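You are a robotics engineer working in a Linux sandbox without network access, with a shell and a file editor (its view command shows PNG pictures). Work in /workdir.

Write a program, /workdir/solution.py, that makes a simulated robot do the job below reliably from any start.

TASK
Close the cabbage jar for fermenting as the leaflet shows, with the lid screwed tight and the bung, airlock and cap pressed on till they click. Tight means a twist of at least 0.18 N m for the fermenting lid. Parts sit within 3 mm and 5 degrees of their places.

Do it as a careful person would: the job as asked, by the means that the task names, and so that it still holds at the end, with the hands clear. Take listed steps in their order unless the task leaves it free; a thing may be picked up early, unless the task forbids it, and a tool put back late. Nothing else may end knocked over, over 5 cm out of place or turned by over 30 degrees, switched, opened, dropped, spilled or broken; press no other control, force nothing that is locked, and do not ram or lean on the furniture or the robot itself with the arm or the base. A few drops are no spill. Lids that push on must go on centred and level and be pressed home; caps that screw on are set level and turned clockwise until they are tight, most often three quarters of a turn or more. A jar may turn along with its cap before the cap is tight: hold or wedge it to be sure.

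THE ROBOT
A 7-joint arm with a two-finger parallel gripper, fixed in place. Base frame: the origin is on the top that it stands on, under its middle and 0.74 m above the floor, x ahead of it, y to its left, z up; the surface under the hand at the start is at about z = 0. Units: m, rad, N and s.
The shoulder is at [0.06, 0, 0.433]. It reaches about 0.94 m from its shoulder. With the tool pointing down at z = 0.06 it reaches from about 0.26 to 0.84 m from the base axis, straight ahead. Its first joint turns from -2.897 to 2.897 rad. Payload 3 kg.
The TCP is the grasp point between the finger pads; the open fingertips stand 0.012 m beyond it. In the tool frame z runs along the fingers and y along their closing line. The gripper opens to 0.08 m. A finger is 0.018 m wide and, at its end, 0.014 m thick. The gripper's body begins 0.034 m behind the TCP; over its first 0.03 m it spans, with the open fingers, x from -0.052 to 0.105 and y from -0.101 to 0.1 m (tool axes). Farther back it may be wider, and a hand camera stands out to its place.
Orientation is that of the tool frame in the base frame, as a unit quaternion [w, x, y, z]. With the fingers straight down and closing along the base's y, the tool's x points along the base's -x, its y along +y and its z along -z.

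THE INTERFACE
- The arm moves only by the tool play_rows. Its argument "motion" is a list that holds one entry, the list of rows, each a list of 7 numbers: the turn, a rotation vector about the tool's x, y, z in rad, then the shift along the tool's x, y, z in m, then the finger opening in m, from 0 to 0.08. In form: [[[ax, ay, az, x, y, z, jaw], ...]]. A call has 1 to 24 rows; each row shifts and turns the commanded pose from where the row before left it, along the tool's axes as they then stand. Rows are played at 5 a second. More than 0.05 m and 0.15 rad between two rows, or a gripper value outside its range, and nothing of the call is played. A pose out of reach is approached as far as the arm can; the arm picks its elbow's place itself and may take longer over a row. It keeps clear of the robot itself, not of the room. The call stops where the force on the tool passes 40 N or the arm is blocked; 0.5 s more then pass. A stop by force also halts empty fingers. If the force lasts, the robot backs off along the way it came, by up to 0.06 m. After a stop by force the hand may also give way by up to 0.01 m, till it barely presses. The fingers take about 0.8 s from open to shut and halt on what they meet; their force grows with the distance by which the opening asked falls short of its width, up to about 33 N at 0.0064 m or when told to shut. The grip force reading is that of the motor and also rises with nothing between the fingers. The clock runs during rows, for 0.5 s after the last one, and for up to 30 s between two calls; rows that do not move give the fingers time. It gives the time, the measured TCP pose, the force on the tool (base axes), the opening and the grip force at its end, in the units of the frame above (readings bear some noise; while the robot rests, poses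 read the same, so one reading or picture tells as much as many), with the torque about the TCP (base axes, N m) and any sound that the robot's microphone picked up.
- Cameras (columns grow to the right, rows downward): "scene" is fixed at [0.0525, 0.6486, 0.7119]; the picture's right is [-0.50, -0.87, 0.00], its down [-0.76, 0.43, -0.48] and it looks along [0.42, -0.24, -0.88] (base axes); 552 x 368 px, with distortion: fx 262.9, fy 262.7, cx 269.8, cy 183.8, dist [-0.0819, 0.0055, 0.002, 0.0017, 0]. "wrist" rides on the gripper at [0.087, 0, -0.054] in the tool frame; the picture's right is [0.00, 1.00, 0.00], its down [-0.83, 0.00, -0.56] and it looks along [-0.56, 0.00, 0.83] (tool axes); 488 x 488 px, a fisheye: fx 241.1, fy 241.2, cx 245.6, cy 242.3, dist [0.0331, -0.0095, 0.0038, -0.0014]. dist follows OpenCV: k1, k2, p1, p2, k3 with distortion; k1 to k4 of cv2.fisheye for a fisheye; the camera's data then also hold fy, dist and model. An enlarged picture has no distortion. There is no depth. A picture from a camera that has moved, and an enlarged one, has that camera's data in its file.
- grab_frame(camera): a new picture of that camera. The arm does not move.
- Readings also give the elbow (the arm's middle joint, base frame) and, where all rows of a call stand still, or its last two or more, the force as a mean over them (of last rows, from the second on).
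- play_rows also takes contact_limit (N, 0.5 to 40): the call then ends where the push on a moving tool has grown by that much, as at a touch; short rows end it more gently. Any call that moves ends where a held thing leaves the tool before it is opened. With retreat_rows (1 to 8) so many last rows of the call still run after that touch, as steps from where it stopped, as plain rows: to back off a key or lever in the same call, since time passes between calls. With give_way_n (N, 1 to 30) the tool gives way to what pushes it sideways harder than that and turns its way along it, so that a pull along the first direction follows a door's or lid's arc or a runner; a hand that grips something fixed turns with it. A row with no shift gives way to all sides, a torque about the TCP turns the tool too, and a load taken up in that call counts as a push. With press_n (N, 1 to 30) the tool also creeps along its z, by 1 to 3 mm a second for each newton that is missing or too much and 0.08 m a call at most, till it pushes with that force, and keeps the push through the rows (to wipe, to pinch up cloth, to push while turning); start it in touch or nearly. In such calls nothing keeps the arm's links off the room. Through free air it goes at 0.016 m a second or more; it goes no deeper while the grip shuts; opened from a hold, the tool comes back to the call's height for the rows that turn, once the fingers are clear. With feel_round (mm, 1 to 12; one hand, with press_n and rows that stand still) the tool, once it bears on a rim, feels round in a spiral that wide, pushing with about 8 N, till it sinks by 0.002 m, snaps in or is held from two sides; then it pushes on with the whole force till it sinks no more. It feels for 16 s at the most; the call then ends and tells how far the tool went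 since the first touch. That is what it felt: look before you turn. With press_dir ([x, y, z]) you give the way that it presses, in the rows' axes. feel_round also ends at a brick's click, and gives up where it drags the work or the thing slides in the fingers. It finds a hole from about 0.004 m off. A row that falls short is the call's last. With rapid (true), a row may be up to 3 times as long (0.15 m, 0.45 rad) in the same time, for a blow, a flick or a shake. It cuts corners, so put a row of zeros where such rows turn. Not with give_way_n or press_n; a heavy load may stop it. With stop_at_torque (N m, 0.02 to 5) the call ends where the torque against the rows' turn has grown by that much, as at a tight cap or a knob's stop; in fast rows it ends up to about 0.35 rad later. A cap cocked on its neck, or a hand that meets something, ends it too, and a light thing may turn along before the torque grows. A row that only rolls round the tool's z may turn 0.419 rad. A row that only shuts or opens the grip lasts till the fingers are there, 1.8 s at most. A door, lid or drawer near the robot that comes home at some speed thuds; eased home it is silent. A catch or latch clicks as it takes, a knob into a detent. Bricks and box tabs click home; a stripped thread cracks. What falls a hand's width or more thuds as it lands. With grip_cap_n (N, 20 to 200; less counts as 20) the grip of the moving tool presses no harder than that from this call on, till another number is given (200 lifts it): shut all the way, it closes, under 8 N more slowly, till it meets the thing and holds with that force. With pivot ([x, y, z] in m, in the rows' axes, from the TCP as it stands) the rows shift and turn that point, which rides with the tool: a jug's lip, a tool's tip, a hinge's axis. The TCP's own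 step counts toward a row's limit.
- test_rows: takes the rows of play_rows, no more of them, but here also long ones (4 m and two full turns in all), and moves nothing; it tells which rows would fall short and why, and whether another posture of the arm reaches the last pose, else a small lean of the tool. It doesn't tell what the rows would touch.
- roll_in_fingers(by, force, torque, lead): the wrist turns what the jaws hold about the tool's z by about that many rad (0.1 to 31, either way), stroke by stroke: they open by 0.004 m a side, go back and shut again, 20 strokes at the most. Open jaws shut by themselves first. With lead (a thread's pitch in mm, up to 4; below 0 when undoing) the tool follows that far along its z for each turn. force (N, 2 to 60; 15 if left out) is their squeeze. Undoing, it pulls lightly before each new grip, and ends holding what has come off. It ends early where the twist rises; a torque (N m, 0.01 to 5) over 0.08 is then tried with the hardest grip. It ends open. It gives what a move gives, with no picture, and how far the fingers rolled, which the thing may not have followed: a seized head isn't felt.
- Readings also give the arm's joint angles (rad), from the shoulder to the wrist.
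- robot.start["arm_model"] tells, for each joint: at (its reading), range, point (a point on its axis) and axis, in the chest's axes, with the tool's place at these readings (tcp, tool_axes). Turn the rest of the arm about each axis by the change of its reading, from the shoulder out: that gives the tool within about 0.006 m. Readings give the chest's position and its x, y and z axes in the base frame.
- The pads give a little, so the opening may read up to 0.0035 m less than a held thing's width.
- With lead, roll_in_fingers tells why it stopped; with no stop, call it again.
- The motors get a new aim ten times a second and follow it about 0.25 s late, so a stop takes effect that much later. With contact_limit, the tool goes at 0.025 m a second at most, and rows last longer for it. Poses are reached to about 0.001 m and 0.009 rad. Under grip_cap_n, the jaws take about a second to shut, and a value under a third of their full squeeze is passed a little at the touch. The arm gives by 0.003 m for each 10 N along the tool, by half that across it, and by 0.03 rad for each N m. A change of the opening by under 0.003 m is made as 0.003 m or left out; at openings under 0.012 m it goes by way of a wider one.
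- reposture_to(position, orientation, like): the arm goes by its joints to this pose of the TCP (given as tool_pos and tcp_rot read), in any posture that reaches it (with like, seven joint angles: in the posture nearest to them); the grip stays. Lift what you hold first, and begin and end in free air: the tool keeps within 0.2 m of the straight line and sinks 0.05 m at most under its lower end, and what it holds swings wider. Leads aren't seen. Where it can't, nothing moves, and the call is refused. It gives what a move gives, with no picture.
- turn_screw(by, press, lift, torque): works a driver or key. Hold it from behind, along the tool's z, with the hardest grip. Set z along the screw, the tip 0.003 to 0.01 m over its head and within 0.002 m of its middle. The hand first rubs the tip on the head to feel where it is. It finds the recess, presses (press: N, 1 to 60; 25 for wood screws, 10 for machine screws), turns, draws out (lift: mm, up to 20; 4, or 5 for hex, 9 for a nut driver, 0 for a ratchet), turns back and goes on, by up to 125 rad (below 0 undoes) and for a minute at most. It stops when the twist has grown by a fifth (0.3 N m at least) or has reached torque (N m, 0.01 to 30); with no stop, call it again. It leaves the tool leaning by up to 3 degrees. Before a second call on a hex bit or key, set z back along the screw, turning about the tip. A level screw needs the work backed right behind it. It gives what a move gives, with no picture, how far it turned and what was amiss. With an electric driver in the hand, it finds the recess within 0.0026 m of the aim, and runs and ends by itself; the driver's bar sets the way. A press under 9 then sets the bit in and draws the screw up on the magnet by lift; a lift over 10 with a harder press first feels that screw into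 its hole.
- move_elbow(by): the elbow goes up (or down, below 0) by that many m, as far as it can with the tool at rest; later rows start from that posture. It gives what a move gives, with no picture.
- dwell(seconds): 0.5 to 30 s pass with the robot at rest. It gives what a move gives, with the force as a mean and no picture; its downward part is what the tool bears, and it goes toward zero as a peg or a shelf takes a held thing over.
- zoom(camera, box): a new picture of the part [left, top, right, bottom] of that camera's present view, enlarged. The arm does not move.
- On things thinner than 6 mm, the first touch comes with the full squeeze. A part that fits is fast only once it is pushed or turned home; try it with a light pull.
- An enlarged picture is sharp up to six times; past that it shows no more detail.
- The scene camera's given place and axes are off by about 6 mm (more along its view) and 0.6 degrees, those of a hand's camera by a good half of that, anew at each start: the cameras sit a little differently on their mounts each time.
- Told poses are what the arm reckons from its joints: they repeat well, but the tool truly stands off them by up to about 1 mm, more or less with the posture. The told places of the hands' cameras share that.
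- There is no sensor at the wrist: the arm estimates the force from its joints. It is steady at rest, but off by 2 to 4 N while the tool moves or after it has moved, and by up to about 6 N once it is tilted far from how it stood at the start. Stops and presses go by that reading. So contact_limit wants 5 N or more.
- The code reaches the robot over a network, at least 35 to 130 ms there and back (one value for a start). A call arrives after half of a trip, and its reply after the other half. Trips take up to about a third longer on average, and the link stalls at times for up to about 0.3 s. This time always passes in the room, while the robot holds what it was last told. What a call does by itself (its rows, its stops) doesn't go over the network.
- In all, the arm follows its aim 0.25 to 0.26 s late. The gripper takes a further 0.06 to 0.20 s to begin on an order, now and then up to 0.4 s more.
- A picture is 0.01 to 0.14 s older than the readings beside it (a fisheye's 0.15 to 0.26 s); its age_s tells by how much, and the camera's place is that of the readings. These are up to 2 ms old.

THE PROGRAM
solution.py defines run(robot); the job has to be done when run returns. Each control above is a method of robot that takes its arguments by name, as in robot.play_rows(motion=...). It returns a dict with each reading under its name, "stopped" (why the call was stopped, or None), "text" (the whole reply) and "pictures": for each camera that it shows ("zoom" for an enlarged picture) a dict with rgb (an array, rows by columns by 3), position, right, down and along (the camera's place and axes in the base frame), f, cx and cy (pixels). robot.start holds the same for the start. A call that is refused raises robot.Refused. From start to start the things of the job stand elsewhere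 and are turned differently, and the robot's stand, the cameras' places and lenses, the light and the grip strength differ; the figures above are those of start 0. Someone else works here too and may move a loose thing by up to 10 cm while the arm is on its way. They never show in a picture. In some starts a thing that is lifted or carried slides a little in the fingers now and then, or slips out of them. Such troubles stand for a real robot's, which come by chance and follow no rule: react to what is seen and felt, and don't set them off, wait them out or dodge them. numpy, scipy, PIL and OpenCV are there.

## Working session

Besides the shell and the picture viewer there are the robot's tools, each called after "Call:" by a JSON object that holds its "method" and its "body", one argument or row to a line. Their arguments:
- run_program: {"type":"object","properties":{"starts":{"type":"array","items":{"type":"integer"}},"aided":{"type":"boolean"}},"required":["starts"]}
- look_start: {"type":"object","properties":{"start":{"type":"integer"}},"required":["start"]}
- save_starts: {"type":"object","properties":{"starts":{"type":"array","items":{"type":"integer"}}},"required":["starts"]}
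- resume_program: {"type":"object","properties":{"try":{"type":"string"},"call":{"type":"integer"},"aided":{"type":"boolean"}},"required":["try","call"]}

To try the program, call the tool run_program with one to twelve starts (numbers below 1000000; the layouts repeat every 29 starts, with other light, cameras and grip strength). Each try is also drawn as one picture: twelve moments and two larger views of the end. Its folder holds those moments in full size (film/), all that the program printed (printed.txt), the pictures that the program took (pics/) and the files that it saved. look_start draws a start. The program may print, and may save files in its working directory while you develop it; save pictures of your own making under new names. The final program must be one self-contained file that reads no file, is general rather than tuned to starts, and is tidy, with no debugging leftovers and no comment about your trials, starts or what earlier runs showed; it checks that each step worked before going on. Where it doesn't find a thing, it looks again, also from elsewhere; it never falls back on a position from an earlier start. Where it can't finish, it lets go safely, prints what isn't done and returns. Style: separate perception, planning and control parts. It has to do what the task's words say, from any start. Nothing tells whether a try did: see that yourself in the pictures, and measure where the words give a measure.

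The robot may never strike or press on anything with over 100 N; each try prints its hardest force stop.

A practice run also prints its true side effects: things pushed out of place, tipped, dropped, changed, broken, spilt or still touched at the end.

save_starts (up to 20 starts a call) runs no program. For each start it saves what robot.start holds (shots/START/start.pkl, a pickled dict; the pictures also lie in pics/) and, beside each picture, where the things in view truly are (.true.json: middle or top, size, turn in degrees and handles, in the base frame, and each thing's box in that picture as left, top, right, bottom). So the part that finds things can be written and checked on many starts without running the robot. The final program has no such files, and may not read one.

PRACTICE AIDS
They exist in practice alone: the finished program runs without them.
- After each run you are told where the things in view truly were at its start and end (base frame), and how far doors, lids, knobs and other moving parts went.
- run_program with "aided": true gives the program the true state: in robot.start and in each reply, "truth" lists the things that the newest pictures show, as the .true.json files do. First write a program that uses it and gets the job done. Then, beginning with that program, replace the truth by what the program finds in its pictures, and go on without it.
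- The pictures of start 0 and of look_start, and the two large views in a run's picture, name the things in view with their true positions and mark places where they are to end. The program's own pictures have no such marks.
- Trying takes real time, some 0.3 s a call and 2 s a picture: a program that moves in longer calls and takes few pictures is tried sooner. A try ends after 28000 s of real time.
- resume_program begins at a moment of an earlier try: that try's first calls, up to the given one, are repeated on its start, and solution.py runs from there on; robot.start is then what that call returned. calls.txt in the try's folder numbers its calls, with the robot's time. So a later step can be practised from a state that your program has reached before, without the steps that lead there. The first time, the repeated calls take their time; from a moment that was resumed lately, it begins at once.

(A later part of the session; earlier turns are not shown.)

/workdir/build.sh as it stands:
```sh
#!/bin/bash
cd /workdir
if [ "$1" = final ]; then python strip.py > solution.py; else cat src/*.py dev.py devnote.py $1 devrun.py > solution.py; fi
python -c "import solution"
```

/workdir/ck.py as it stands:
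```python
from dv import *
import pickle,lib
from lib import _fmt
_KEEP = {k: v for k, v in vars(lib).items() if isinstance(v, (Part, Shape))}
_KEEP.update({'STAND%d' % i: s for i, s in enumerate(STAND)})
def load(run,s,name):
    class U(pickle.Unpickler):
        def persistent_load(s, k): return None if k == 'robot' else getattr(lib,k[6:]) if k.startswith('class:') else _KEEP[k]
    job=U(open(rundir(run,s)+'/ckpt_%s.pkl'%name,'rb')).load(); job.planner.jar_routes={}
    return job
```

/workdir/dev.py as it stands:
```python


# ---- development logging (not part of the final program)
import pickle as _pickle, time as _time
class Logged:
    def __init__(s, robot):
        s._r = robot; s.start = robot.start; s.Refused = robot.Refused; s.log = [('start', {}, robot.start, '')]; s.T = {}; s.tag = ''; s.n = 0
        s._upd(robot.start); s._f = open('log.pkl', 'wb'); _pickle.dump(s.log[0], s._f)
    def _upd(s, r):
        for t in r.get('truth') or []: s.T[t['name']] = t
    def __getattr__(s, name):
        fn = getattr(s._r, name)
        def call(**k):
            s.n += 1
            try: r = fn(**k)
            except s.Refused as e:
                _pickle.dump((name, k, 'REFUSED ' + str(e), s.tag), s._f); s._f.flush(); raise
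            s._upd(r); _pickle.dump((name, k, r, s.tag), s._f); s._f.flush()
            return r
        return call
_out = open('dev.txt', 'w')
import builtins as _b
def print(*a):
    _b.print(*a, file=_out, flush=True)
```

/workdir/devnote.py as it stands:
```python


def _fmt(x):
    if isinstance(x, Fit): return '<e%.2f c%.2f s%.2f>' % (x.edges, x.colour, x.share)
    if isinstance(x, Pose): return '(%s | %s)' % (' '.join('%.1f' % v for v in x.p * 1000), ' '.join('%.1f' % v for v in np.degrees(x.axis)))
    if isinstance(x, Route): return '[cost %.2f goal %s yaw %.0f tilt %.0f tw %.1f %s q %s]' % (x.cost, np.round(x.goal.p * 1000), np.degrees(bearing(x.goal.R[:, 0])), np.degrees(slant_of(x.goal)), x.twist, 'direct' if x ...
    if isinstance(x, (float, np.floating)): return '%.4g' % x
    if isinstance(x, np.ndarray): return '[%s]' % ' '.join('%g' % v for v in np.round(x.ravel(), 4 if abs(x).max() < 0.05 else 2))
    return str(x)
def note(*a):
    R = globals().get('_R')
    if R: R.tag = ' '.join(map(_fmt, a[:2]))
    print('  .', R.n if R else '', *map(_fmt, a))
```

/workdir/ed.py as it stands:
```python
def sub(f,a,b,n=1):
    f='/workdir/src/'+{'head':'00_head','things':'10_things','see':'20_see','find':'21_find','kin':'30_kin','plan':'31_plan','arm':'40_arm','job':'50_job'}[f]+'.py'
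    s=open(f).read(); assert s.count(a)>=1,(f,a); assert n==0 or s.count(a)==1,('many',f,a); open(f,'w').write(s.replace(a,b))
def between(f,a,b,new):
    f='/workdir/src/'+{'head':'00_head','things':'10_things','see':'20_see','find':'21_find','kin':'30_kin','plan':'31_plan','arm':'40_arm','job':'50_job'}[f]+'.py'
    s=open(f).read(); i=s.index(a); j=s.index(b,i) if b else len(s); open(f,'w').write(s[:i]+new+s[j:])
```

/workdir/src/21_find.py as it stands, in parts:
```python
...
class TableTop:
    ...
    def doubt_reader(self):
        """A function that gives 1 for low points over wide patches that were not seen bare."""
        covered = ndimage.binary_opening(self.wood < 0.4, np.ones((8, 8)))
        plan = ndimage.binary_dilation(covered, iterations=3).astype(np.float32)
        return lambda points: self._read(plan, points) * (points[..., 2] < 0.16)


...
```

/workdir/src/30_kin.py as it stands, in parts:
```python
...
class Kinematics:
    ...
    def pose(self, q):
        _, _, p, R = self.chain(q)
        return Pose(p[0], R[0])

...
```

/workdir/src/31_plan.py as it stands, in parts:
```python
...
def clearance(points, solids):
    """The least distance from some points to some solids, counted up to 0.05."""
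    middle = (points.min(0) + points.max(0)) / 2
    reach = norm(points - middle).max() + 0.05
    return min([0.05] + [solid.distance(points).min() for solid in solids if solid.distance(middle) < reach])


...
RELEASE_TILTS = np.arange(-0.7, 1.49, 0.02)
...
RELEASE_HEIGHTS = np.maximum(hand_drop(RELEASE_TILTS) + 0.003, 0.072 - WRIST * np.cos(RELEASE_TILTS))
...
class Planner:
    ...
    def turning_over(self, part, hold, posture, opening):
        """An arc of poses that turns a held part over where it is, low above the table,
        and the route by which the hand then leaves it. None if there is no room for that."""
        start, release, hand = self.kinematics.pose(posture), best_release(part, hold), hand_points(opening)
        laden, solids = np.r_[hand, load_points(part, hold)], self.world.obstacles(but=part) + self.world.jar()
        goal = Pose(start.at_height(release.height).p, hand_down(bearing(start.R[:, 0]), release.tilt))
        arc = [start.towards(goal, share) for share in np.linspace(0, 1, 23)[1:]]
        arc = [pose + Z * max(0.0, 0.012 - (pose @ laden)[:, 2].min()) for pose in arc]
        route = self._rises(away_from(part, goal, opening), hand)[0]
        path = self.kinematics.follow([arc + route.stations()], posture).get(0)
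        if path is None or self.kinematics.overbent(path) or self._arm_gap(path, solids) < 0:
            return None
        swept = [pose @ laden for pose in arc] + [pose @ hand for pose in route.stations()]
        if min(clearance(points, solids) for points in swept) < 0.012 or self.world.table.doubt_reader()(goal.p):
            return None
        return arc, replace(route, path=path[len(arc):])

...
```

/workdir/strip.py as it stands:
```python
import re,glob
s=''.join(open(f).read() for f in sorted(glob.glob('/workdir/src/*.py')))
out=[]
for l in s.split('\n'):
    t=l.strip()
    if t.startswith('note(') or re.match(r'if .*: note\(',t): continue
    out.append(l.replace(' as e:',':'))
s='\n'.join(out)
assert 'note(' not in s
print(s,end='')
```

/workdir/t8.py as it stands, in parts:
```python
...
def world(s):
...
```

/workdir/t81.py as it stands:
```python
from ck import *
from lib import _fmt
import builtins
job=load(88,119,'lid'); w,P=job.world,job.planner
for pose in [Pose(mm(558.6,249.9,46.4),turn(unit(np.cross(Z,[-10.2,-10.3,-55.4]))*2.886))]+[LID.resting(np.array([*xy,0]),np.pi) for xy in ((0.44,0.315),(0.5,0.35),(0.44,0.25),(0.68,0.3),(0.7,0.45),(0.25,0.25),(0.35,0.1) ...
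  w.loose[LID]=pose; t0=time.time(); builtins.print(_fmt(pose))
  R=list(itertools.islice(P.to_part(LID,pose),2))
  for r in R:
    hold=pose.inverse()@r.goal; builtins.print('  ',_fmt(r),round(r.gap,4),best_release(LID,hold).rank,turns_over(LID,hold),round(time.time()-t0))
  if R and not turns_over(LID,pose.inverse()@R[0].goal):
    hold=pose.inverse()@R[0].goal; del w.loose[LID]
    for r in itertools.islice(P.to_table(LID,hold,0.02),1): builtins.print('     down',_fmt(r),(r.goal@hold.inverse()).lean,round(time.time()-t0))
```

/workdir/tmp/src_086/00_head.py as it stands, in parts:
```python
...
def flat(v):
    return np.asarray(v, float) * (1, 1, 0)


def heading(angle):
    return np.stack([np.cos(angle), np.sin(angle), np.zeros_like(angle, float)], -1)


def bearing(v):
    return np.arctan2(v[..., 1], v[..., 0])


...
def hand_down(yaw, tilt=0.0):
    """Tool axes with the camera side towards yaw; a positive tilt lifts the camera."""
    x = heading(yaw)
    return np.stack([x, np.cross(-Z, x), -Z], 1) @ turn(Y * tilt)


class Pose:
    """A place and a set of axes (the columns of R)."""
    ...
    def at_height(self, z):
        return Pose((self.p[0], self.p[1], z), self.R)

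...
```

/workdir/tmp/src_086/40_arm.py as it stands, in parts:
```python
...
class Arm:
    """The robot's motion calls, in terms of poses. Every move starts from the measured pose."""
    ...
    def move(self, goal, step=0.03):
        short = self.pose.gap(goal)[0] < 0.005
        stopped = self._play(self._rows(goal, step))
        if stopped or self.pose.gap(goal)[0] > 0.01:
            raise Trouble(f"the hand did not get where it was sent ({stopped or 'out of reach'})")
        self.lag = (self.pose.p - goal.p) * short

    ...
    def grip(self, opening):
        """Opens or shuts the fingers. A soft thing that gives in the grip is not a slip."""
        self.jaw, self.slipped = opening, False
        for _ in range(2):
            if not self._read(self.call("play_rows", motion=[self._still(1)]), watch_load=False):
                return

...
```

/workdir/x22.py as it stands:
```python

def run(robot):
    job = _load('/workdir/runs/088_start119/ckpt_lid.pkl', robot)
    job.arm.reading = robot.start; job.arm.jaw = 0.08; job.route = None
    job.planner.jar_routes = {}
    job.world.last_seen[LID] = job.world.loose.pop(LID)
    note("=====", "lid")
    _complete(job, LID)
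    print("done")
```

```bash
cd /workdir && python - <<'E'
from ed import *
sub('plan','''        if min(clearance(points, solids) for points in swept) < 0.012 or self.world.table.doubt_reader()(goal.p):
            return None
''','''        doubt = self.world.table.doubt_reader()(goal @ hand).mean()
        if doubt > 0.3 or min(clearance(points, solids) for points in swept) < 0.012:
            return None
''')
E
./build.sh && time python t81.py
```

```text
(558.6 249.9 46.4 | -10.2 -10.3 -55.4)
   [cost 5.52 goal [546. 293.  39.] yaw 12 tilt -30 tw 0.0 REGRIP q [ 0.5  0.6  0.   1.4  0.   1.7 -2.9]] 0.0379 1 False 1
   [cost 5.52 goal [546. 293.  39.] yaw -169 tilt 36 tw 0.0 REGRIP q [0.5 0.7 0.  1.3 0.  1.8 0.3]] 0.038 1 False 1
     down [cost 0.48 goal [411. 402.  40.] yaw -60 tilt -17 tw 0.0 direct q [ 0.8 -0.  -0.1  2.3  0.4  0.9 -1.6]] 3.141592627780225 2
(440.0 315.0 42.0 | 0.0 0.0 -57.3)
   [cost 5.42 goal [408. 347.  40.] yaw -135 tilt 0 tw 0.0 REGRIP q [ 0.8 -0.  -0.   2.4 -0.   0.8 -0. ]] 0.05 1 False 3
   [cost 5.42 goal [401. 338.  40.] yaw -120 tilt 0 tw 0.0 REGRIP q [ 0.8 -0.1 -0.   2.4 -0.   0.8 -0.3]] 0.05 1 False 3
     down [cost 0.42 goal [328. 367.  40.] yaw -75 tilt 0 tw 0.0 direct q [ 0.9 -0.2 -0.   2.5 -0.   0.9 -0.9]] 3.141592653589793 5
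(500.0 350.0 42.0 | 0.0 0.0 -57.3)
   [cost 5.05 goal [539. 373.  40.] yaw -60 tilt -37 tw 0.0 REGRIP q [-0.   0.3  0.5  1.9  0.6  1.  -1.9]] 0.033 0 True 3
   [cost 5.05 goal [523. 389.  40.] yaw -30 tilt -37 tw 0.0 REGRIP q [-0.2  0.6  0.8  1.6  0.1  1.4 -2. ]] 0.0462 0 True 3
(440.0 250.0 42.0 | 0.0 0.0 -57.3)
   [cost 5.55 goal [463. 289.  40.] yaw 150 tilt 0 tw 0.0 REGRIP q [ 0.6 -0.  -0.   2.4 -0.   0.8  1.1]] 0.0341 1 False 1
   [cost 5.63 goal [452. 294.  40.] yaw 165 tilt 0 tw 0.0 REGRIP q [ 0.6 -0.1 -0.   2.4 -0.   0.8  0.9]] 0.0284 1 False 1
     down [cost 0.42 goal [328. 367.  40.] yaw -75 tilt 0 tw 0.0 direct q [ 0.9 -0.2 -0.   2.5 -0.   0.9 -0.9]] 3.1415926325163688 3
(680.0 300.0 42.0 | 0.0 0.0 -57.3)
   [cost 5.07 goal [648. 268.  40.] yaw -45 tilt -37 tw 0.0 REGRIP q [ 0.3  0.6 -0.2  1.4  0.6  1.6 -2.3]] 0.0235 0 True 2
   [cost 5.14 goal [648. 268.  40.] yaw -45 tilt -37 tw 0.0 REGRIP q [-0.   0.6  0.3  1.4  0.4  1.5 -2.2]] 0.0235 0 True 2
(700.0 450.0 42.0 | 0.0 0.0 -57.3)
   [cost 5.42 goal [677. 411.  40.] yaw 150 tilt 0 tw 0.0 REGRIP q [ 0.6  0.7 -0.   1.3 -0.   1.2  1.1]] 0.05 1 False 5
   [cost 5.42 goal [668. 418.  40.] yaw 135 tilt 0 tw 0.0 REGRIP q [ 0.6  0.7 -0.   1.3 -0.   1.2  1.4]] 0.05 1 False 5
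     down [cost 0.42 goal [395. 340.  40.] yaw -150 tilt 0 tw 0.0 direct q [ 0.8 -0.1 -0.   2.4 -0.   0.9  0.3]] 3.1415926325163688 6
(250.0 250.0 42.0 | 0.0 0.0 -57.3)
   [cost 5.42 goal [282. 218.  40.] yaw -135 tilt 23 tw 0.0 REGRIP q [ 0.8 -0.3 -0.   2.6 -0.   1.3 -0. ]] 0.05 1 False 5
   [cost 5.45 goal [282. 218.  40.] yaw 45 tilt -17 tw 0.0 REGRIP q [ 0.8 -0.4 -0.   2.7 -0.   1.2 -3.1]] 0.05 1 False 5
     down [cost 0.42 goal [404. 347.  40.] yaw -135 tilt 23 tw 0.0 direct q [0.8 0.2 0.  1.9 0.  1.4 0. ]] 3.141592653589793 6
(350.0 100.0 42.0 | 0.0 0.0 -57.3)
   [cost 5.58 goal [327. 139.  40.] yaw -150 tilt 23 tw 0.0 REGRIP q [ 0.5 -0.3 -0.   2.6 -0.   1.3 -0. ]] 0.0327 1 False 1
   [cost 5.59 goal [338. 144.  40.] yaw -165 tilt 0 tw 0.0 REGRIP q [ 0.5 -0.5  0.   2.8  0.   0.8  0.2]] 0.0473 1 False 1
     down [cost 0.47 goal [404. 411.  40.] yaw 135 tilt 23 tw 0.0 direct q [ 0.8  0.1 -0.1  2.2  0.5  1.   1.2]] 3.141592653589793 3
real	0m30.010s
user	0m29.213s
sys	0m0.065s
```

```bash
cd /workdir && ./build.sh "x22.py" && echo ok
```

```text
ok
```

Call:
{"method": "resume_program", "body": {
  "try": "088_start119",
  "call": 189
}}

```text
start 119: the program ran to its end; ended at 1931 s after 919 calls; force stops 0; side effects: kr lid on the floor; picture: runs/091_start119/film.png
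truly, at the start (base frame, m): follower disc middle [0.516, 0.321, 0.025], turned -12.0 degrees; stoneware weight middle [0.636, 0.538, 0.02], turned -75.0 degrees; rim seal middle [0.747, 0.467, 0.006], turned 130.0 degrees; airlock bell middle [0.179, 0.021, 0.016], turned 24.0 degrees; fermenting lid middle [0.68, 0.297, 0.021], turned -121.0 degrees; rubber bung middle [0.423, 0.209, 0.011], turned 56.0 degrees; airlock middle [0.409, -0.021, 0.017], turned -139.0 degrees; airlock cap middle [0.308, -0.189, 0.008], turned -15.0 degrees; cabbage jar middle [0.506, 0.145, 0.079], turned -135.0 degrees; leaflet middle [0.738, -0.029, 0.133], turned -128.0 degrees; drying block middle [0.262, -0.078, 0.011], turned -135.0 degrees
truly, at the end (base frame, m): follower disc middle [0.507, 0.144, 0.119], turned 15.0 degrees; stoneware weight middle [0.507, 0.144, 0.119], turned 75.0 degrees; rim seal middle [0.506, 0.144, 0.146], turned -58.0 degrees; airlock bell middle [0.179, 0.021, 0.016], turned 24.0 degrees; fermenting lid middle [0.118, 0.631, -0.719], turned 146.0 degrees; rubber bung middle [0.425, 0.203, 0.011], turned 52.0 degrees; airlock middle [0.409, -0.021, 0.017], turned -139.0 degrees; airlock cap middle [0.308, -0.189, 0.008], turned -15.0 degrees; green cabbage middle [0.332, -0.502, 0.068], turned -135.0 degrees
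CRASH Traceback (most recent call last):
  File "solution.py", line 2424, in run
    try: _run(robot)
         ~~~~^^^^^^^
  File "solution.py", line 2393, in run
    _complete(job, LID)
    ~~~~~~~~~^^^^^^^^^^
  File "solution.py", line 2325, in complete
    raise Trouble(f"the {part.name} could not be put on")
<run_path>.Trouble: the lid could not be put on

_complete(job, LID)
~~~~~~~~~^^^^^^^^^^
File "solution.py", line 2325, in complete
raise Trouble(f"the {part.name} could not be put on")
<run_path>.Trouble: the lid could not be put on
```

```bash
cd /workdir && cut -c1-210 runs/091_start119/dev.txt | head -90; cat runs/091_start119/printed.txt | head -20
```

```text
  . 0 ===== lid
  . 0 route [cost 0.42 goal [439. 180. 400.] yaw -155 tilt 13 tw 0.0 direct q [ 0.4 -0.2 -0.   2.4 -0.   1.2  0. ]] (-1, -1)
  . 3 located lid <e0.59 c0.59 s0.70> (561.2 248.2 0.0 | 0.0 0.0 57.3) 1
  . 3 route [cost 1.81 goal [561. 248.  41.] yaw 45 tilt 0 tw 0.0 direct q [ 0.5  0.1 -0.   2.1 -0.   0.9 -3.5]] (-1, -1)
  . 11 close look lid <e0.15 c0.15 s0.90>
  . 11 propped lid ('<e0.28 c0.48 s0.96>', '(555.7 244.4 34.6 | 32.2 46.2 10.6)') ('<e0.93 c0.83 s0.98>', '(558.7 249.7 46.6 | -10.2 -10.3 -55.4)') ('<e0.25 c0.51 s0.94>', '(554.7 236.9 30.4 | 16.3 53.3 13.1)')
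  . 11 correction 0.03501 2.96 0.01209
  . 11 route [cost 5.51 goal [545. 293.  39.] yaw 13 tilt -30 tw 0.0 REGRIP q [ 0.5  0.6  0.   1.4  0.   1.7 -2.9]] (-1, -1)
  . 20 close look lid <e0.85 c0.55 s1.00>
  . 20 correction 0.0004913 3.931e-17 0.03793
  . 24 gripped lid 0.0025 44.3 [-0.0005 -0 -0]
  . 25 route [cost 0.48 goal [411. 402.  40.] yaw -60 tilt -17 tw 0.0 direct q [ 0.8 -0.  -0.1  2.3  0.4  0.9 -1.6]] (-2, -3)
  . 35 route [cost 4.81 goal [326. 379.  40.] yaw -90 tilt -37 tw 0.0 REGRIP q [ 0.7 -0.4  0.2  2.7  1.1  0.5 -1.6]] (-1, -1)
  . 43 close look lid <e0.87 c0.76 s1.00> 3.1<e0.87 c0.76 s1.00>
  . 43 correction 0.002504 0 0.05
  . 47 gripped lid 0.004 43.6 [0 -0.0004 -0.0004]
  . 49 turning over [cost 0.00 goal [327. 348.  50.] yaw -90 tilt 84 tw 0.0 direct q [ 1.8  1.  -0.8  1.3 -0.3  2.3 -0.9]]
  . 55 route [cost 0.84 goal [372. 332.  40.] yaw -135 tilt 0 tw 0.0 direct q [ 0.8 -0.1 -0.   2.5 -0.   0.8  0. ]] (-1, -1)
  . 64 close look lid <e0.13 c0.24 s1.00> 3.1<e0.94 c0.64 s0.90>
  . 64 correction 0.04059 3.142 0.05
  . 64 route [cost 4.76 goal [334. 323.  40.] yaw -90 tilt -37 tw 0.0 REGRIP q [ 0.8 -0.4 -0.   2.8  1.   0.5 -1.7]] (-1, -1)
  . 73 close look lid <e0.85 c0.76 s1.00> 3.1<e0.85 c0.76 s1.00>
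  . 73 correction 8.837e-05 0 0.05
  . 77 gripped lid 0.0037 43.8 [0.0007 -0.0002 0.0007]
  . 79 turning over [cost 0.00 goal [333. 291.  50.] yaw -90 tilt 84 tw 0.0 direct q [ 1.9  0.9 -0.9  1.6 -0.2  2.1 -0.9]]
  . 85 route [cost 0.84 goal [378. 274.  40.] yaw 150 tilt 0 tw 0.0 direct q [ 0.7 -0.3 -0.   2.6 -0.   0.8  1.2]] (-1, -1)
  . 90 gone lid <e0.25 c0.02 s1.00>
  . 90 located lid <e0.64 c0.69 s1.00> (419.5 264.2 42.0 | 0.0 0.0 -57.3) 1
  . 90 route [cost 5.42 goal [431. 308.  40.] yaw 165 tilt 0 tw 0.0 REGRIP q [ 0.7 -0.1 -0.   2.4 -0.   0.8  1. ]] (-1, -1)
  . 98 close look lid <e0.91 c0.50 s0.94> 3.1<e0.91 c0.50 s0.94>
  . 98 correction 0.001966 0 0.05
  . 102 gripped lid 0.0025 44.2 [-0.0004 0.0008 0.0003]
  . 103 route [cost 0.42 goal [328. 367.  40.] yaw -75 tilt 0 tw 0.0 direct q [ 0.9 -0.2 -0.   2.5 -0.   0.9 -0.9]] (-2, -3)
  . 113 route [cost 4.81 goal [326. 379.  40.] yaw -90 tilt -37 tw 0.0 REGRIP q [ 0.7 -0.4  0.2  2.7  1.1  0.5 -1.6]] (-1, -1)
  . 121 close look lid <e0.86 c0.76 s1.00> 3.1<e0.87 c0.76 s1.00>
  . 121 correction 0.001606 0 0.05
  . 125 gripped lid 0.0037 44 [0.0001 0.0002 0.0009]
  . 127 turning over [cost 0.00 goal [326. 348.  50.] yaw -90 tilt 84 tw 0.0 direct q [ 1.8  1.  -0.8  1.3 -0.3  2.3 -0.9]]
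  . 133 route [cost 0.84 goal [372. 332.  40.] yaw -135 tilt 0 tw 0.0 direct q [ 0.8 -0.1 -0.   2.5 -0.   0.8  0. ]] (-1, -1)
  . 142 close look lid <e0.18 c0.28 s1.00> 3.1<e0.94 c0.69 s1.00>
  . 142 correction 0.03916 3.142 0.05
  . 142 route [cost 4.77 goal [325. 329.  40.] yaw -90 tilt -37 tw 0.0 REGRIP q [ 0.8 -0.4 -0.1  2.8  1.   0.5 -1.6]] (-1, -1)
  . 151 close look lid <e0.81 c0.76 s1.00> 3.1<e0.82 c0.76 s1.00>
  . 151 correction 0.0002357 0 0.05
  . 155 gripped lid 0.004 43.3 [-0.0006 -0.0007 0.0001]
  . 157 turning over [cost 0.00 goal [324. 296.  50.] yaw -90 tilt 84 tw 0.0 direct q [ 1.9  0.9 -0.9  1.6 -0.2  2.1 -0.9]]
  . 163 route [cost 0.84 goal [369. 279.  40.] yaw 135 tilt 0 tw 0.0 direct q [ 0.7 -0.3 -0.   2.6 -0.   0.8  1.5]] (-1, -1)
  . 168 gone lid <e0.29 c0.31 s1.00>
  . 168 located lid None None 1
  . 168 route [cost 0.42 goal [372. 281. 400.] yaw -138 tilt 13 tw 0.0 direct q [ 0.7 -0.2 -0.   2.4 -0.   1.2  0. ]] (-1, -1)
  . 171 located lid <e0.26 c0.85 s1.00> (360.9 269.4 0.0 | 0.0 0.0 57.3) 1
  . 171 route [cost 0.85 goal [361. 269.  41.] yaw 135 tilt 0 tw 0.0 direct q [ 0.7 -0.3 -0.   2.7 -0.   0.8  1.5]] (-1, -1)
  . 179 close look lid <e0.14 c0.26 s1.00> 3.1<e0.92 c0.59 s1.00>
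  . 179 correction 0.03903 3.142 0.05
  . 179 route [cost 5.21 goal [316. 281.  40.] yaw -105 tilt -33 tw 0.0 REGRIP q [ 1.  -0.4 -0.3  2.8  0.8  0.3 -1.3]] (-1, -1)
  . 188 close look lid <e0.81 c0.75 s1.00> 3.1<e0.81 c0.75 s1.00>
  . 188 correction 0.0001174 0 0.03698
  . 192 gripped lid 0.004 43.9 [0 -0.0004 0.0001]
  . 194 turning over [cost 0.00 goal [308. 252.  50.] yaw -105 tilt 84 tw 0.0 direct q [ 1.8  0.8 -0.9  1.7 -0.2  2.2 -0.7]]
  . 200 route [cost 0.90 goal [347. 224.  40.] yaw 150 tilt 0 tw 0.0 direct q [ 0.7 -0.4  0.   2.8  0.   0.8  1.2]] (-1, -1)
  . 205 gone lid <e0.26 c0.00 s1.00>
  . 205 located lid <e0.71 c0.52 s1.00> (328.8 105.3 0.0 | 0.0 0.0 57.3) 1
  . 205 route [cost 1.08 goal [329. 105.  41.] yaw 165 tilt 0 tw 0.0 direct q [ 0.4 -0.5  0.   2.8  0.   0.8  0.6]] (-1, -1)
  . 213 close look lid <e0.22 c0.23 s1.00> 3.1<e0.91 c0.55 s0.98>
  . 213 correction 0.03942 3.142 0.05
  . 213 route [cost 5.44 goal [306. 150.  40.] yaw -150 tilt 23 tw 0.0 REGRIP q [ 0.5 -0.4 -0.   2.6  0.   1.3  0. ]] (-1, -1)
  . 222 close look lid <e0.92 c0.79 s0.93> 3.1<e0.92 c0.79 s0.93>
  . 222 correction 0.0001842 0 0.04999
  . 226 gripped lid 0.0025 43.4 [0.0003 -0.0005 0.0008]
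  . 227 route [cost 0.47 goal [404. 411.  40.] yaw 135 tilt 23 tw 0.0 direct q [ 0.8  0.1 -0.1  2.2  0.5  1.   1.2]] (-2, -3)
lid: there is no grip on the lid that fits the jar
  . 238 route [cost 4.81 goal [326. 379.  40.] yaw -90 tilt -37 tw 0.0 REGRIP q [ 0.7 -0.4  0.2  2.7  1.1  0.5 -1.6]] (-1, -1)
  . 246 close look lid <e0.86 c0.76 s1.00> 3.1<e0.86 c0.76 s1.00>
  . 246 correction 0.00188 0 0.05
  . 250 gripped lid 0.0031 44.2 [-0.0004 0.0002 0.0005]
  . 252 turning over [cost 0.00 goal [325. 349.  50.] yaw -90 tilt 84 tw 0.0 direct q [ 1.8  1.  -0.8  1.3 -0.2  2.3 -0.9]]
  . 258 route [cost 0.84 goal [371. 332.  40.] yaw -135 tilt 0 tw 0.0 direct q [ 0.8 -0.2 -0.   2.5 -0.   0.8  0. ]] (-1, -1)
  . 263 gone lid <e0.38 c0.16 s1.00>
  . 263 located lid <e0.49 c0.79 s1.00> (371.8 355.8 0.0 | 0.0 0.0 57.3) 1
  . 263 route [cost 0.84 goal [372. 356.  41.] yaw -135 tilt 0 tw 0.0 direct q [ 0.9 -0.1 -0.   2.4 -0.   0.8  0.1]] (-1, -1)
  . 271 close look lid <e0.18 c0.25 s1.00> 3.1<e0.92 c0.68 s1.00>
  . 271 correction 0.03923 3.142 0.05
  . 271 route [cost 4.76 goal [323. 353.  40.] yaw -90 tilt -37 tw 0.0 REGRIP q [ 0.8 -0.4  0.1  2.8  1.1  0.5 -1.6]] (-1, -1)
  . 280 close look lid <e0.87 c0.76 s1.00> 3.1<e0.87 c0.76 s1.00>
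  . 280 correction 8.565e-05 0 0.05
  . 284 gripped lid 0.004 44.1 [0.0004 -0.0001 -0.0002]
  . 286 turning over [cost 0.00 goal [323. 318.  50.] yaw -90 tilt 84 tw 0.0 direct q [ 1.8  0.9 -0.9  1.5 -0.2  2.2 -0.9]]
  . 292 route [cost 0.84 goal [368. 302.  40.] yaw -120 tilt 0 tw 0.0 direct q [ 0.8 -0.2 -0.   2.6 -0.   0.8 -0.3]] (-1, -1)
  . 297 gone lid <e0.23 c0.06 s1.00>
  . 297 located lid <e0.57 c0.81 s1.00> (334.4 261.6 0.0 | 0.0 0.0 57.3) 1
CRASH Traceback (most recent call last):
  File "solution.py", line 2424, in run
    try: _run(robot)
         ~~~~^^^^^^^
  File "solution.py", line 2393, in run
    _complete(job, LID)
    ~~~~~~~~~^^^^^^^^^^
  File "solution.py", line 2325, in complete
    raise Trouble(f"the {part.name} could not be put on")
<run_path>.Trouble: the lid could not be put on

_complete(job, LID)
~~~~~~~~~^^^^^^^^^^
File "solution.py", line 2325, in complete
raise Trouble(f"the {part.name} could not be put on")
<run_path>.Trouble: the lid could not be put on
```

View /workdir/runs/091_start119/film.png

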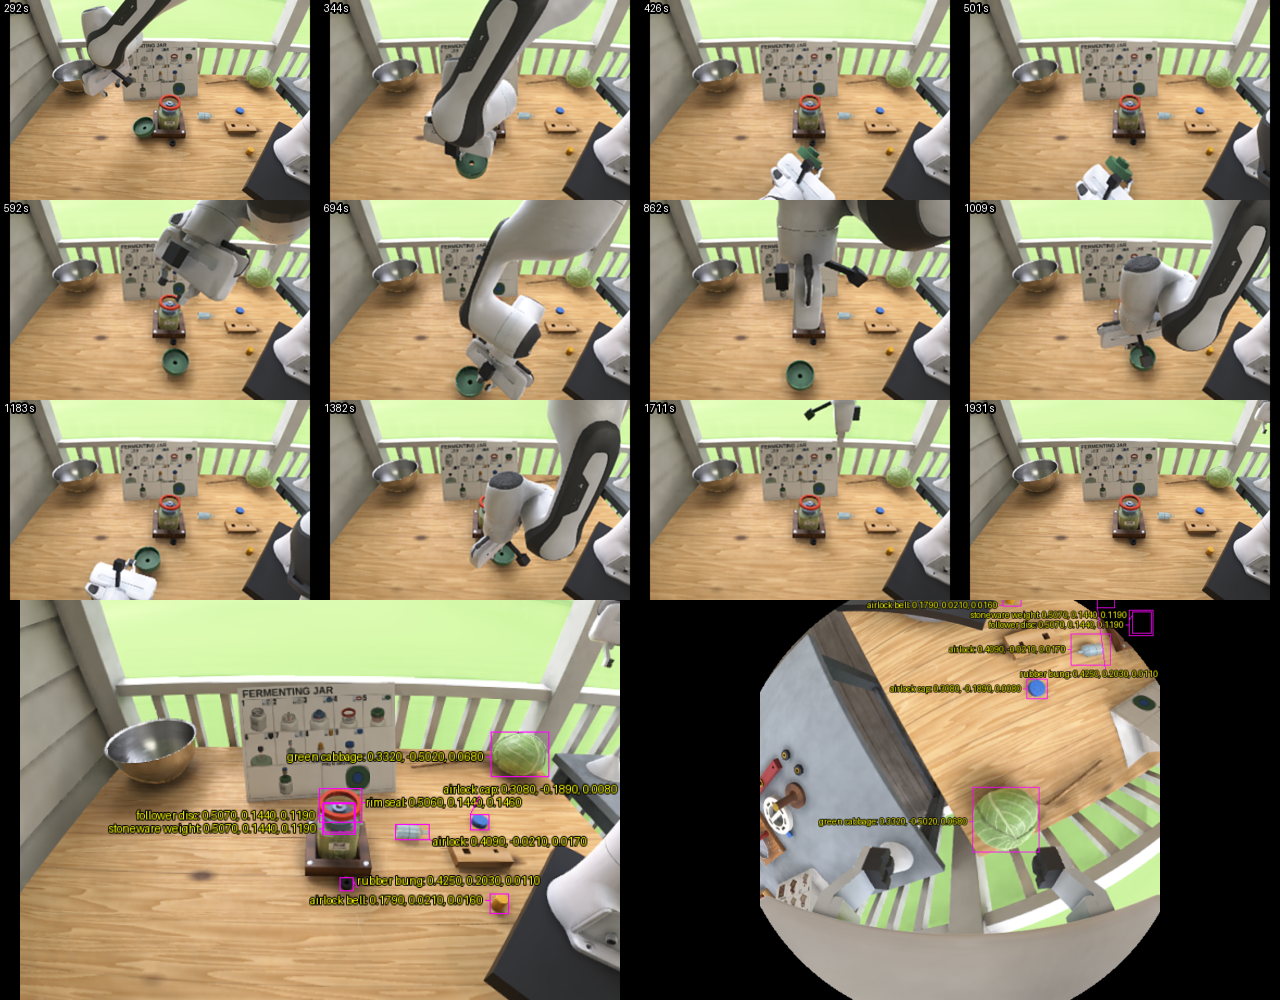

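```bash
cd /workdir && ls runs/091_start119/film | head -20; sed -n 1,3p runs/091_start119/calls.txt | cut -c1-200; awk 'NR>=232 && NR<=248' runs/091_start119/calls.txt | cut -c1-220; python - <<'E'
from PIL import Image
import glob
f=sorted(glob.glob('runs/091_start119/film/*'))
ims=[Image.open(x) for x in f]; print([i.size for i in ims][:3])
W,H=ims[0].size
out=Image.new('RGB',(1500,520))
for k,i in enumerate((2,3,8)):
    out.paste(ims[i].crop((int(W*0.25),int(H*0.6),int(W*0.65),H)).resize((500,int(500*0.4*H/(0.4*W))),Image.LANCZOS),(500*k,0))
out.save('tmp/m1.png')
E
```

```text
00_292s.png
01_344s.png
02_426s.png
03_501s.png
04_592s.png
05_694s.png
06_862s.png
07_1009s.png
08_1183s.png
09_1382s.png
10_1711s.png
11_1931s.png
1 3.3 s reposture_to
2 4.9 s reposture_to
3 6.0 s dwell
232 364.8 s zoom
233 367.2 s play_rows
234 368.8 s play_rows
235 369.7 s play_rows
236 370.8 s play_rows
237 372.3 s play_rows
238 372.4 s test_rows
239 377.5 s play_rows
240 378.3 s play_rows
241 379.9 s play_rows
242 380.8 s play_rows
243 382.6 s play_rows
244 385.4 s play_rows
245 388.6 s reposture_to
246 390.3 s reposture_to
247 390.4 s test_rows
248 391.4 s dwell
[(640, 400), (640, 400), (640, 400)]
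```

View /workdir/tmp/m1.png

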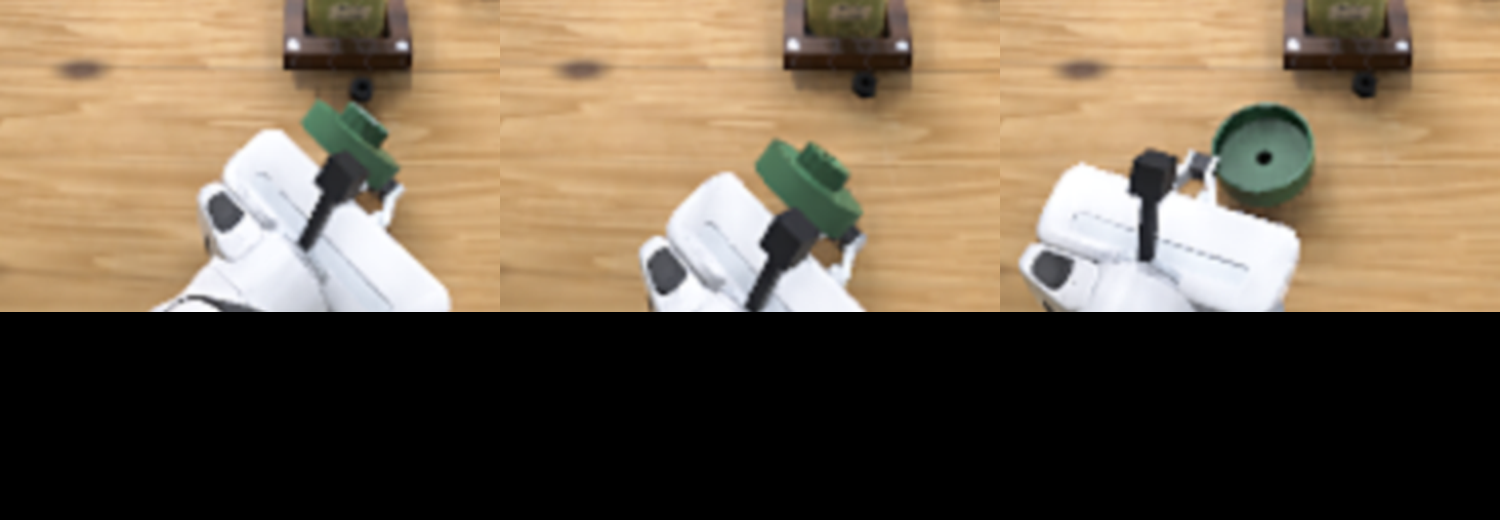

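```bash
cd /workdir && cat > x24.py <<'E'

def run(robot):
    arm = Arm(robot); arm.jaw = 0.0
    def shot(tag):
        r = robot.grab_frame(camera="wrist")
        s = robot.zoom(camera="scene", box=[170, 230, 350, 350])
        note(tag, arm.pose, arm.opening, [ (t.get("name"), t.get("middle")) for t in s.get("truth", []) if "lid" in str(t.get("name"))])
    shot("held")
    arm.grip(0.02); shot("open")
    for k in range(4):
        arm.move(arm.pose + (-0.012 * arm.pose.axis + 0.002 * Z), step=0.004); shot("back")
E
./build.sh x24.py
```

```text
(no output)
```

Call:
{"method": "resume_program", "body": {
  "try": "091_start119",
  "call": 241,
  "aided": true
}}

```text
start 119: the program ran to its end; ended at 387 s after 17 calls; force stops 0; side effects: kr lid is still touched; picture: runs/092_start119/film.png
truly, at the start (base frame, m): follower disc middle [0.516, 0.321, 0.025], turned -12.0 degrees; stoneware weight middle [0.636, 0.538, 0.02], turned -75.0 degrees; rim seal middle [0.747, 0.467, 0.006], turned 130.0 degrees; airlock bell middle [0.179, 0.021, 0.016], turned 24.0 degrees; fermenting lid middle [0.68, 0.297, 0.021], turned -121.0 degrees; rubber bung middle [0.423, 0.209, 0.011], turned 56.0 degrees; airlock middle [0.409, -0.021, 0.017], turned -139.0 degrees; airlock cap middle [0.308, -0.189, 0.008], turned -15.0 degrees; cabbage jar middle [0.506, 0.145, 0.079], turned -135.0 degrees; leaflet middle [0.738, -0.029, 0.133], turned -128.0 degrees; drying block middle [0.262, -0.078, 0.011], turned -135.0 degrees
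truly, at the end (base frame, m): follower disc middle [0.507, 0.144, 0.119], turned 15.0 degrees; stoneware weight middle [0.507, 0.144, 0.119], turned 75.0 degrees; rim seal middle [0.506, 0.144, 0.146], turned -58.0 degrees; airlock bell middle [0.179, 0.021, 0.016], turned 24.0 degrees; fermenting lid middle [0.369, 0.377, 0.05], turned 27.0 degrees; rubber bung middle [0.423, 0.209, 0.011], turned 56.0 degrees; airlock middle [0.409, -0.021, 0.017], turned -139.0 degrees; airlock cap middle [0.308, -0.189, 0.008], turned -15.0 degrees; cabbage jar middle [0.506, 0.145, 0.079], turned -135.0 degrees
```

```bash
cd /workdir && cut -c1-200 runs/092_start119/dev.txt; ls runs/092_start119/pics | grep png; python - <<'E'
from PIL import Image
import glob
w=sorted(glob.glob('runs/092_start119/pics/*wrist.png'))[-6:]
z=sorted(glob.glob('runs/092_start119/pics/*zoom.png'))[-6:]
out=Image.new('RGB',(1800,520))
for k,(a,b) in enumerate(zip(w,z)):
    out.paste(Image.open(a).resize((300,300)),(300*k,0)); out.paste(Image.open(b).resize((300,200)),(300*k,305))
out.save('tmp/m1.png')
E
```

```text
  . 2 held (326.3 348.2 50.1 | 0.2 -56.9 -6.5) 0.004 [('fermenting lid', None)]
  . 5 open (326.4 348.2 49.9 | -0.3 -56.9 -6.5) 0.0201 [('fermenting lid', None)]
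  . 8 back (326.7 360.0 53.2 | -0.2 -56.9 -6.5) 0.0201 [('fermenting lid', None)]
  . 11 back (326.5 372.2 56.5 | -0.3 -56.9 -6.5) 0.0201 [('fermenting lid', None)]
  . 14 back (326.1 384.0 59.8 | -0.3 -56.9 -6.5) 0.0201 [('fermenting lid', None)]
  . 17 back (326.2 397.1 63.2 | -0.3 -56.9 -6.5) 0.0201 [('fermenting lid', None)]
  . 17 cpu 0.1023 MB 99
280_wrist.png
281_zoom.png
283_wrist.png
284_zoom.png
287_wrist.png
288_zoom.png
290_wrist.png
291_zoom.png
293_wrist.png
294_zoom.png
296_wrist.png
297_zoom.png
```

View /workdir/tmp/m1.png

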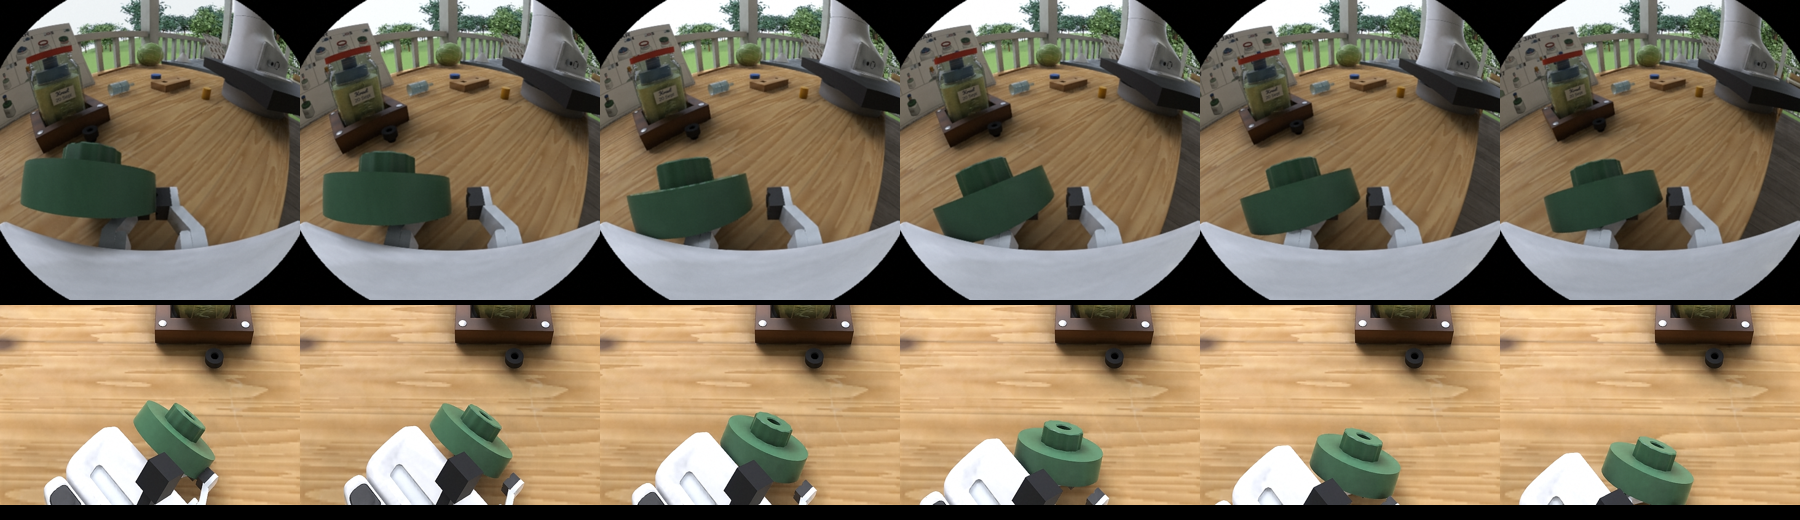

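```bash
cd /workdir && cat > x24.py <<'E'

def run(robot):
    arm = Arm(robot); arm.jaw = 0.0
    def shot(tag):
        r = robot.grab_frame(camera="wrist")
        s = robot.zoom(camera="scene", box=[150, 248, 330, 368])
        note(tag, arm.pose, arm.opening, arm.reading["wrist_force"])
    start = arm.pose; yaw = bearing(flat(start.axis))
    arm.grip(0.04); shot("open")
    for back, tilt in ((0.03, 1.3), (0.05, 1.05), (0.07, 0.85), (0.10, 0.8), (0.12, 0.8)):
        h = np.interp(tilt, RELEASE_TILTS, RELEASE_HEIGHTS) + 0.002
        arm.move(Pose(start.at_height(h).p - back * heading(yaw), hand_down(yaw, tilt)), step=0.008); shot("back")
E
./build.sh x24.py
```

```text
(no output)
```

Call:
{"method": "resume_program", "body": {
  "try": "091_start119",
  "call": 241
}}

```text
start 119: the program ran to its end; ended at 388 s after 18 calls; force stops 0; side effects: none; picture: runs/093_start119/film.png
truly, at the start (base frame, m): follower disc middle [0.516, 0.321, 0.025], turned -12.0 degrees; stoneware weight middle [0.636, 0.538, 0.02], turned -75.0 degrees; rim seal middle [0.747, 0.467, 0.006], turned 130.0 degrees; airlock bell middle [0.179, 0.021, 0.016], turned 24.0 degrees; fermenting lid middle [0.68, 0.297, 0.021], turned -121.0 degrees; rubber bung middle [0.423, 0.209, 0.011], turned 56.0 degrees; airlock middle [0.409, -0.021, 0.017], turned -139.0 degrees; airlock cap middle [0.308, -0.189, 0.008], turned -15.0 degrees; cabbage jar middle [0.506, 0.145, 0.079], turned -135.0 degrees; leaflet middle [0.738, -0.029, 0.133], turned -128.0 degrees; drying block middle [0.262, -0.078, 0.011], turned -135.0 degrees
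truly, at the end (base frame, m): follower disc middle [0.507, 0.144, 0.119], turned 15.0 degrees; stoneware weight middle [0.507, 0.144, 0.119], turned 75.0 degrees; rim seal middle [0.506, 0.144, 0.146], turned -58.0 degrees; airlock bell middle [0.179, 0.021, 0.016], turned 24.0 degrees; fermenting lid middle [0.375, 0.37, 0.021], turned 41.0 degrees; rubber bung middle [0.423, 0.209, 0.011], turned 56.0 degrees; airlock middle [0.409, -0.021, 0.017], turned -139.0 degrees; airlock cap middle [0.308, -0.189, 0.008], turned -15.0 degrees; cabbage jar middle [0.506, 0.145, 0.079], turned -135.0 degrees
```

```bash
cd /workdir && cat > sh2.py <<'E'
from PIL import Image
import glob,sys
d=sys.argv[1]
w=sorted(glob.glob(f'runs/{d}/pics/*wrist.png'))[-6:]
z=sorted(glob.glob(f'runs/{d}/pics/*zoom.png'))[-6:]
out=Image.new('RGB',(1800,520))
for k,(a,b) in enumerate(zip(w,z)):
    out.paste(Image.open(a).resize((300,300)),(300*k,0)); out.paste(Image.open(b).resize((300,200)),(300*k,305))
out.save('tmp/m1.png')
E
cut -c1-200 runs/093_start119/dev.txt; python sh2.py 093_start119
```

```text
  . 3 open (326.4 348.2 49.9 | -0.3 -56.9 -6.5) 0.04 [2.9, -2.7, 0.7]
  . 6 back (326.3 378.2 43.3 | 0.1 -55.3 -15.0) 0.04 [2.4, -3.9, -1.5]
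  . 9 back (325.7 398.9 27.0 | 0.5 -49.6 -28.7) 0.04 [3.3, -4.4, -2.3]
  . 12 back (326.5 417.8 20.0 | -0.1 -43.3 -37.6) 0.04 [2.0, -2.1, -1.2]
  . 15 back (325.1 448.1 19.3 | 0.3 -40.9 -40.1) 0.04 [3.5, -1.8, -1.3]
  . 18 back (326.4 467.7 20.2 | 0.2 -41.0 -40.1) 0.04 [3.4, -3.0, -1.0]
  . 18 cpu 0.108 MB 99
```

View /workdir/tmp/m1.png

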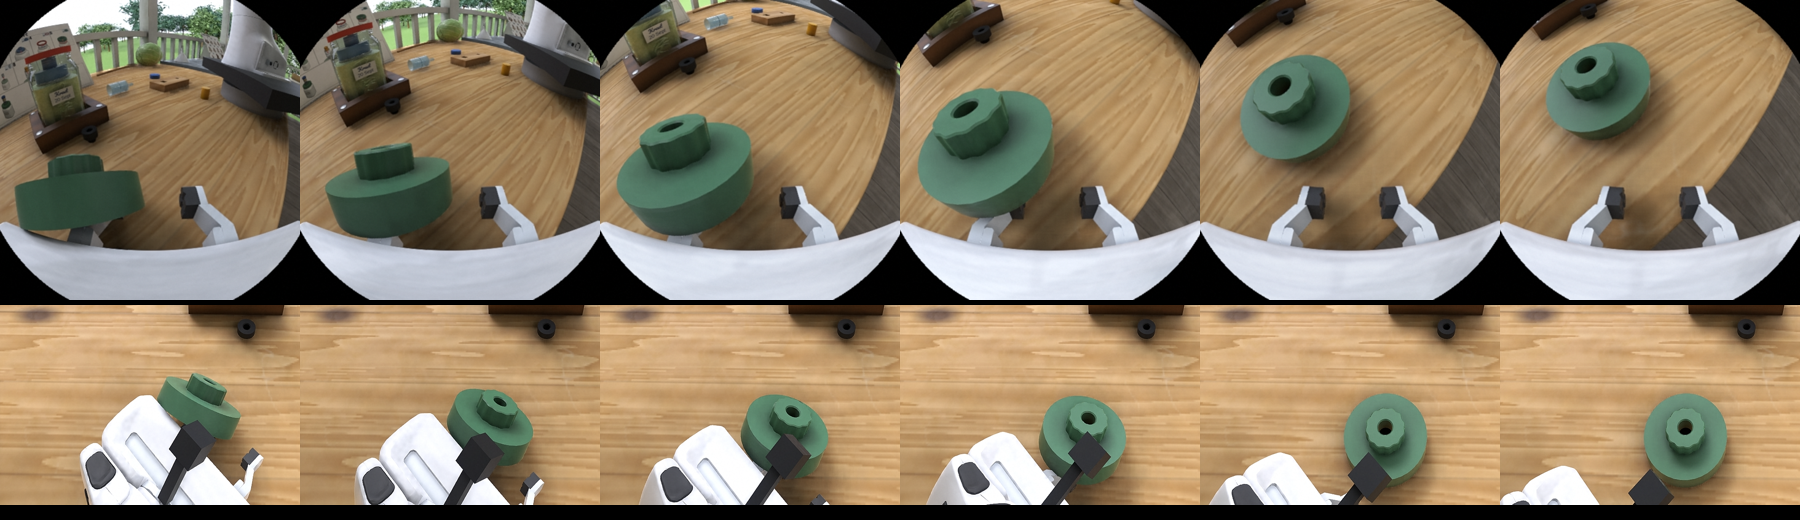

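```bash
cd /workdir && diff tmp/src_086/31_plan.py src/31_plan.py | grep '^<' | cut -c1-150; diff tmp/src_086/10_things.py src/10_things.py | cut -c1-150; cat ed.py
```

```text
< RELEASE_TILTS = np.arange(-0.7, 1.41, 0.02)
< RELEASE_HEIGHTS = np.maximum(hand_drop(RELEASE_TILTS) + 0.003, 0.1 - WRIST * np.cos(RELEASE_TILTS))
<                           round(min(np.ptp(between) + 0.015, 0.08), 3),
<                           0.4 * abs(tilt) + 2.5 * skew ** 2 + 20 * abs(along - 0.65 * part.height) + 80 * abs(shift)))
<         risks = (abs(leans - lean) / tolerance) ** 2 + ((heights - touching) / 0.012) ** 2
<         stations = [route.stations() for route in routes] * len(self.ARM_SHAPES)
<         places = np.array([[pose.p for pose in poses] for poses in stations])
<         axes = np.array([[pose.R for pose in poses] for poses in stations])
<         postures = np.zeros((*places.shape[:2], 7))
<         alive = np.arange(len(places))
<         q = self.kinematics.seeds(places[:, 0], axes[:, 0], swivels, flips)
<         for k in range(places.shape[1]):
<             solved, reached = self.kinematics.solve(places[alive, k], axes[alive, k], q, 25 if k else 40)
<             reached &= (abs(solved - q).max(1) < 0.8) | (k == 0)
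<             alive, q = alive[reached], solved[reached]
<             postures[alive, k] = q
<         found = []
<         for i in alive:
<             route, path = routes[i % len(routes)], self.kinematics.facing_forward(postures[i])
<         grips = any_grips(part, round(pose.lean, 3)) if pose.lean > 0.3 else standing_grips(part)
<         return self._to_grips(part, pose, [entry for entry in rated if entry[1] < self.NEW_GRIP_COST * (regrips + 1)])
<             wishes, found = [Route(goal, 0.015 * Z - 0.04 * goal.axis, opening) for goal in goals], []
154a155,156
>     skirt: float = 0.0     # thickness of the wall by which it is taken when it lies open side up
>     fall: float = 0.012    # it may fall this far when it is let go on the table
171a174,181
>     def shows_skirt(self, pose):
>         return self.skirt > 0 and pose.lean > 2.2
> 
>     def thinness(self, z):
>         """By what share it is thinner at this height than what the fingers should close on."""
>         section = min(self.shape.solids, key=lambda solid: abs(z - solid.pose.p[2]) - solid.half[2])
>         return max(0.0, 1 - 2 * section.radius / self.width)
> 
203,204c213,214
<     [(0, 24.1, 47.5), (24.1, 40.8, 21.8, 7.9), (40.8, 42, 21, 9.3)],
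<     [(47.5, 0), (47.5, 24.1), (7.9, 40.8)],
---
>     [(0, 20.5, 47.5, 43.6), (20.5, 24.1, 47.5, 7.9), (24.1, 40.8, 21.8, 7.9), (40.8, 42, 21, 9.3)],
>     [(47.5, 0), (45.5, 0), (7.9, 20.5), (47.5, 24.1), (7.9, 40.8)],
206c216,217
<     *mm(130, 151, 40.5, 27, 44, 0), play=0.0105, twist=tuple(np.radians((300, 210, 150, 90, 60))))
---
>     *mm(130, 151, 40.5, 27, 44, 0), play=0.0105, twist=tuple(np.radians((300, 210, 150, 90, 60))),
>     skirt=0.004, fall=0.04, rests=((0.0, 1.13), (ON_HEAD, 0.2), (ON_SIDE, 0.1)))
def sub(f,a,b,n=1):
    f='/workdir/src/'+{'head':'00_head','things':'10_things','see':'20_see','find':'21_find','kin':'30_kin','plan':'31_plan','arm':'40_arm','job':'50_job'}[f]+'.py'
    s=open(f).read(); assert s.count(a)>=1,(f,a); assert n==0 or s.count(a)==1,('many',f,a); open(f,'w').write(s.replace(a,b))
def between(f,a,b,new):
    f='/workdir/src/'+{'head':'00_head','things':'10_things','see':'20_see','find':'21_find','kin':'30_kin','plan':'31_plan','arm':'40_arm','job':'50_job'}[f]+'.py'
    s=open(f).read(); i=s.index(a); j=s.index(b,i) if b else len(s); open(f,'w').write(s[:i]+new+s[j:])
```

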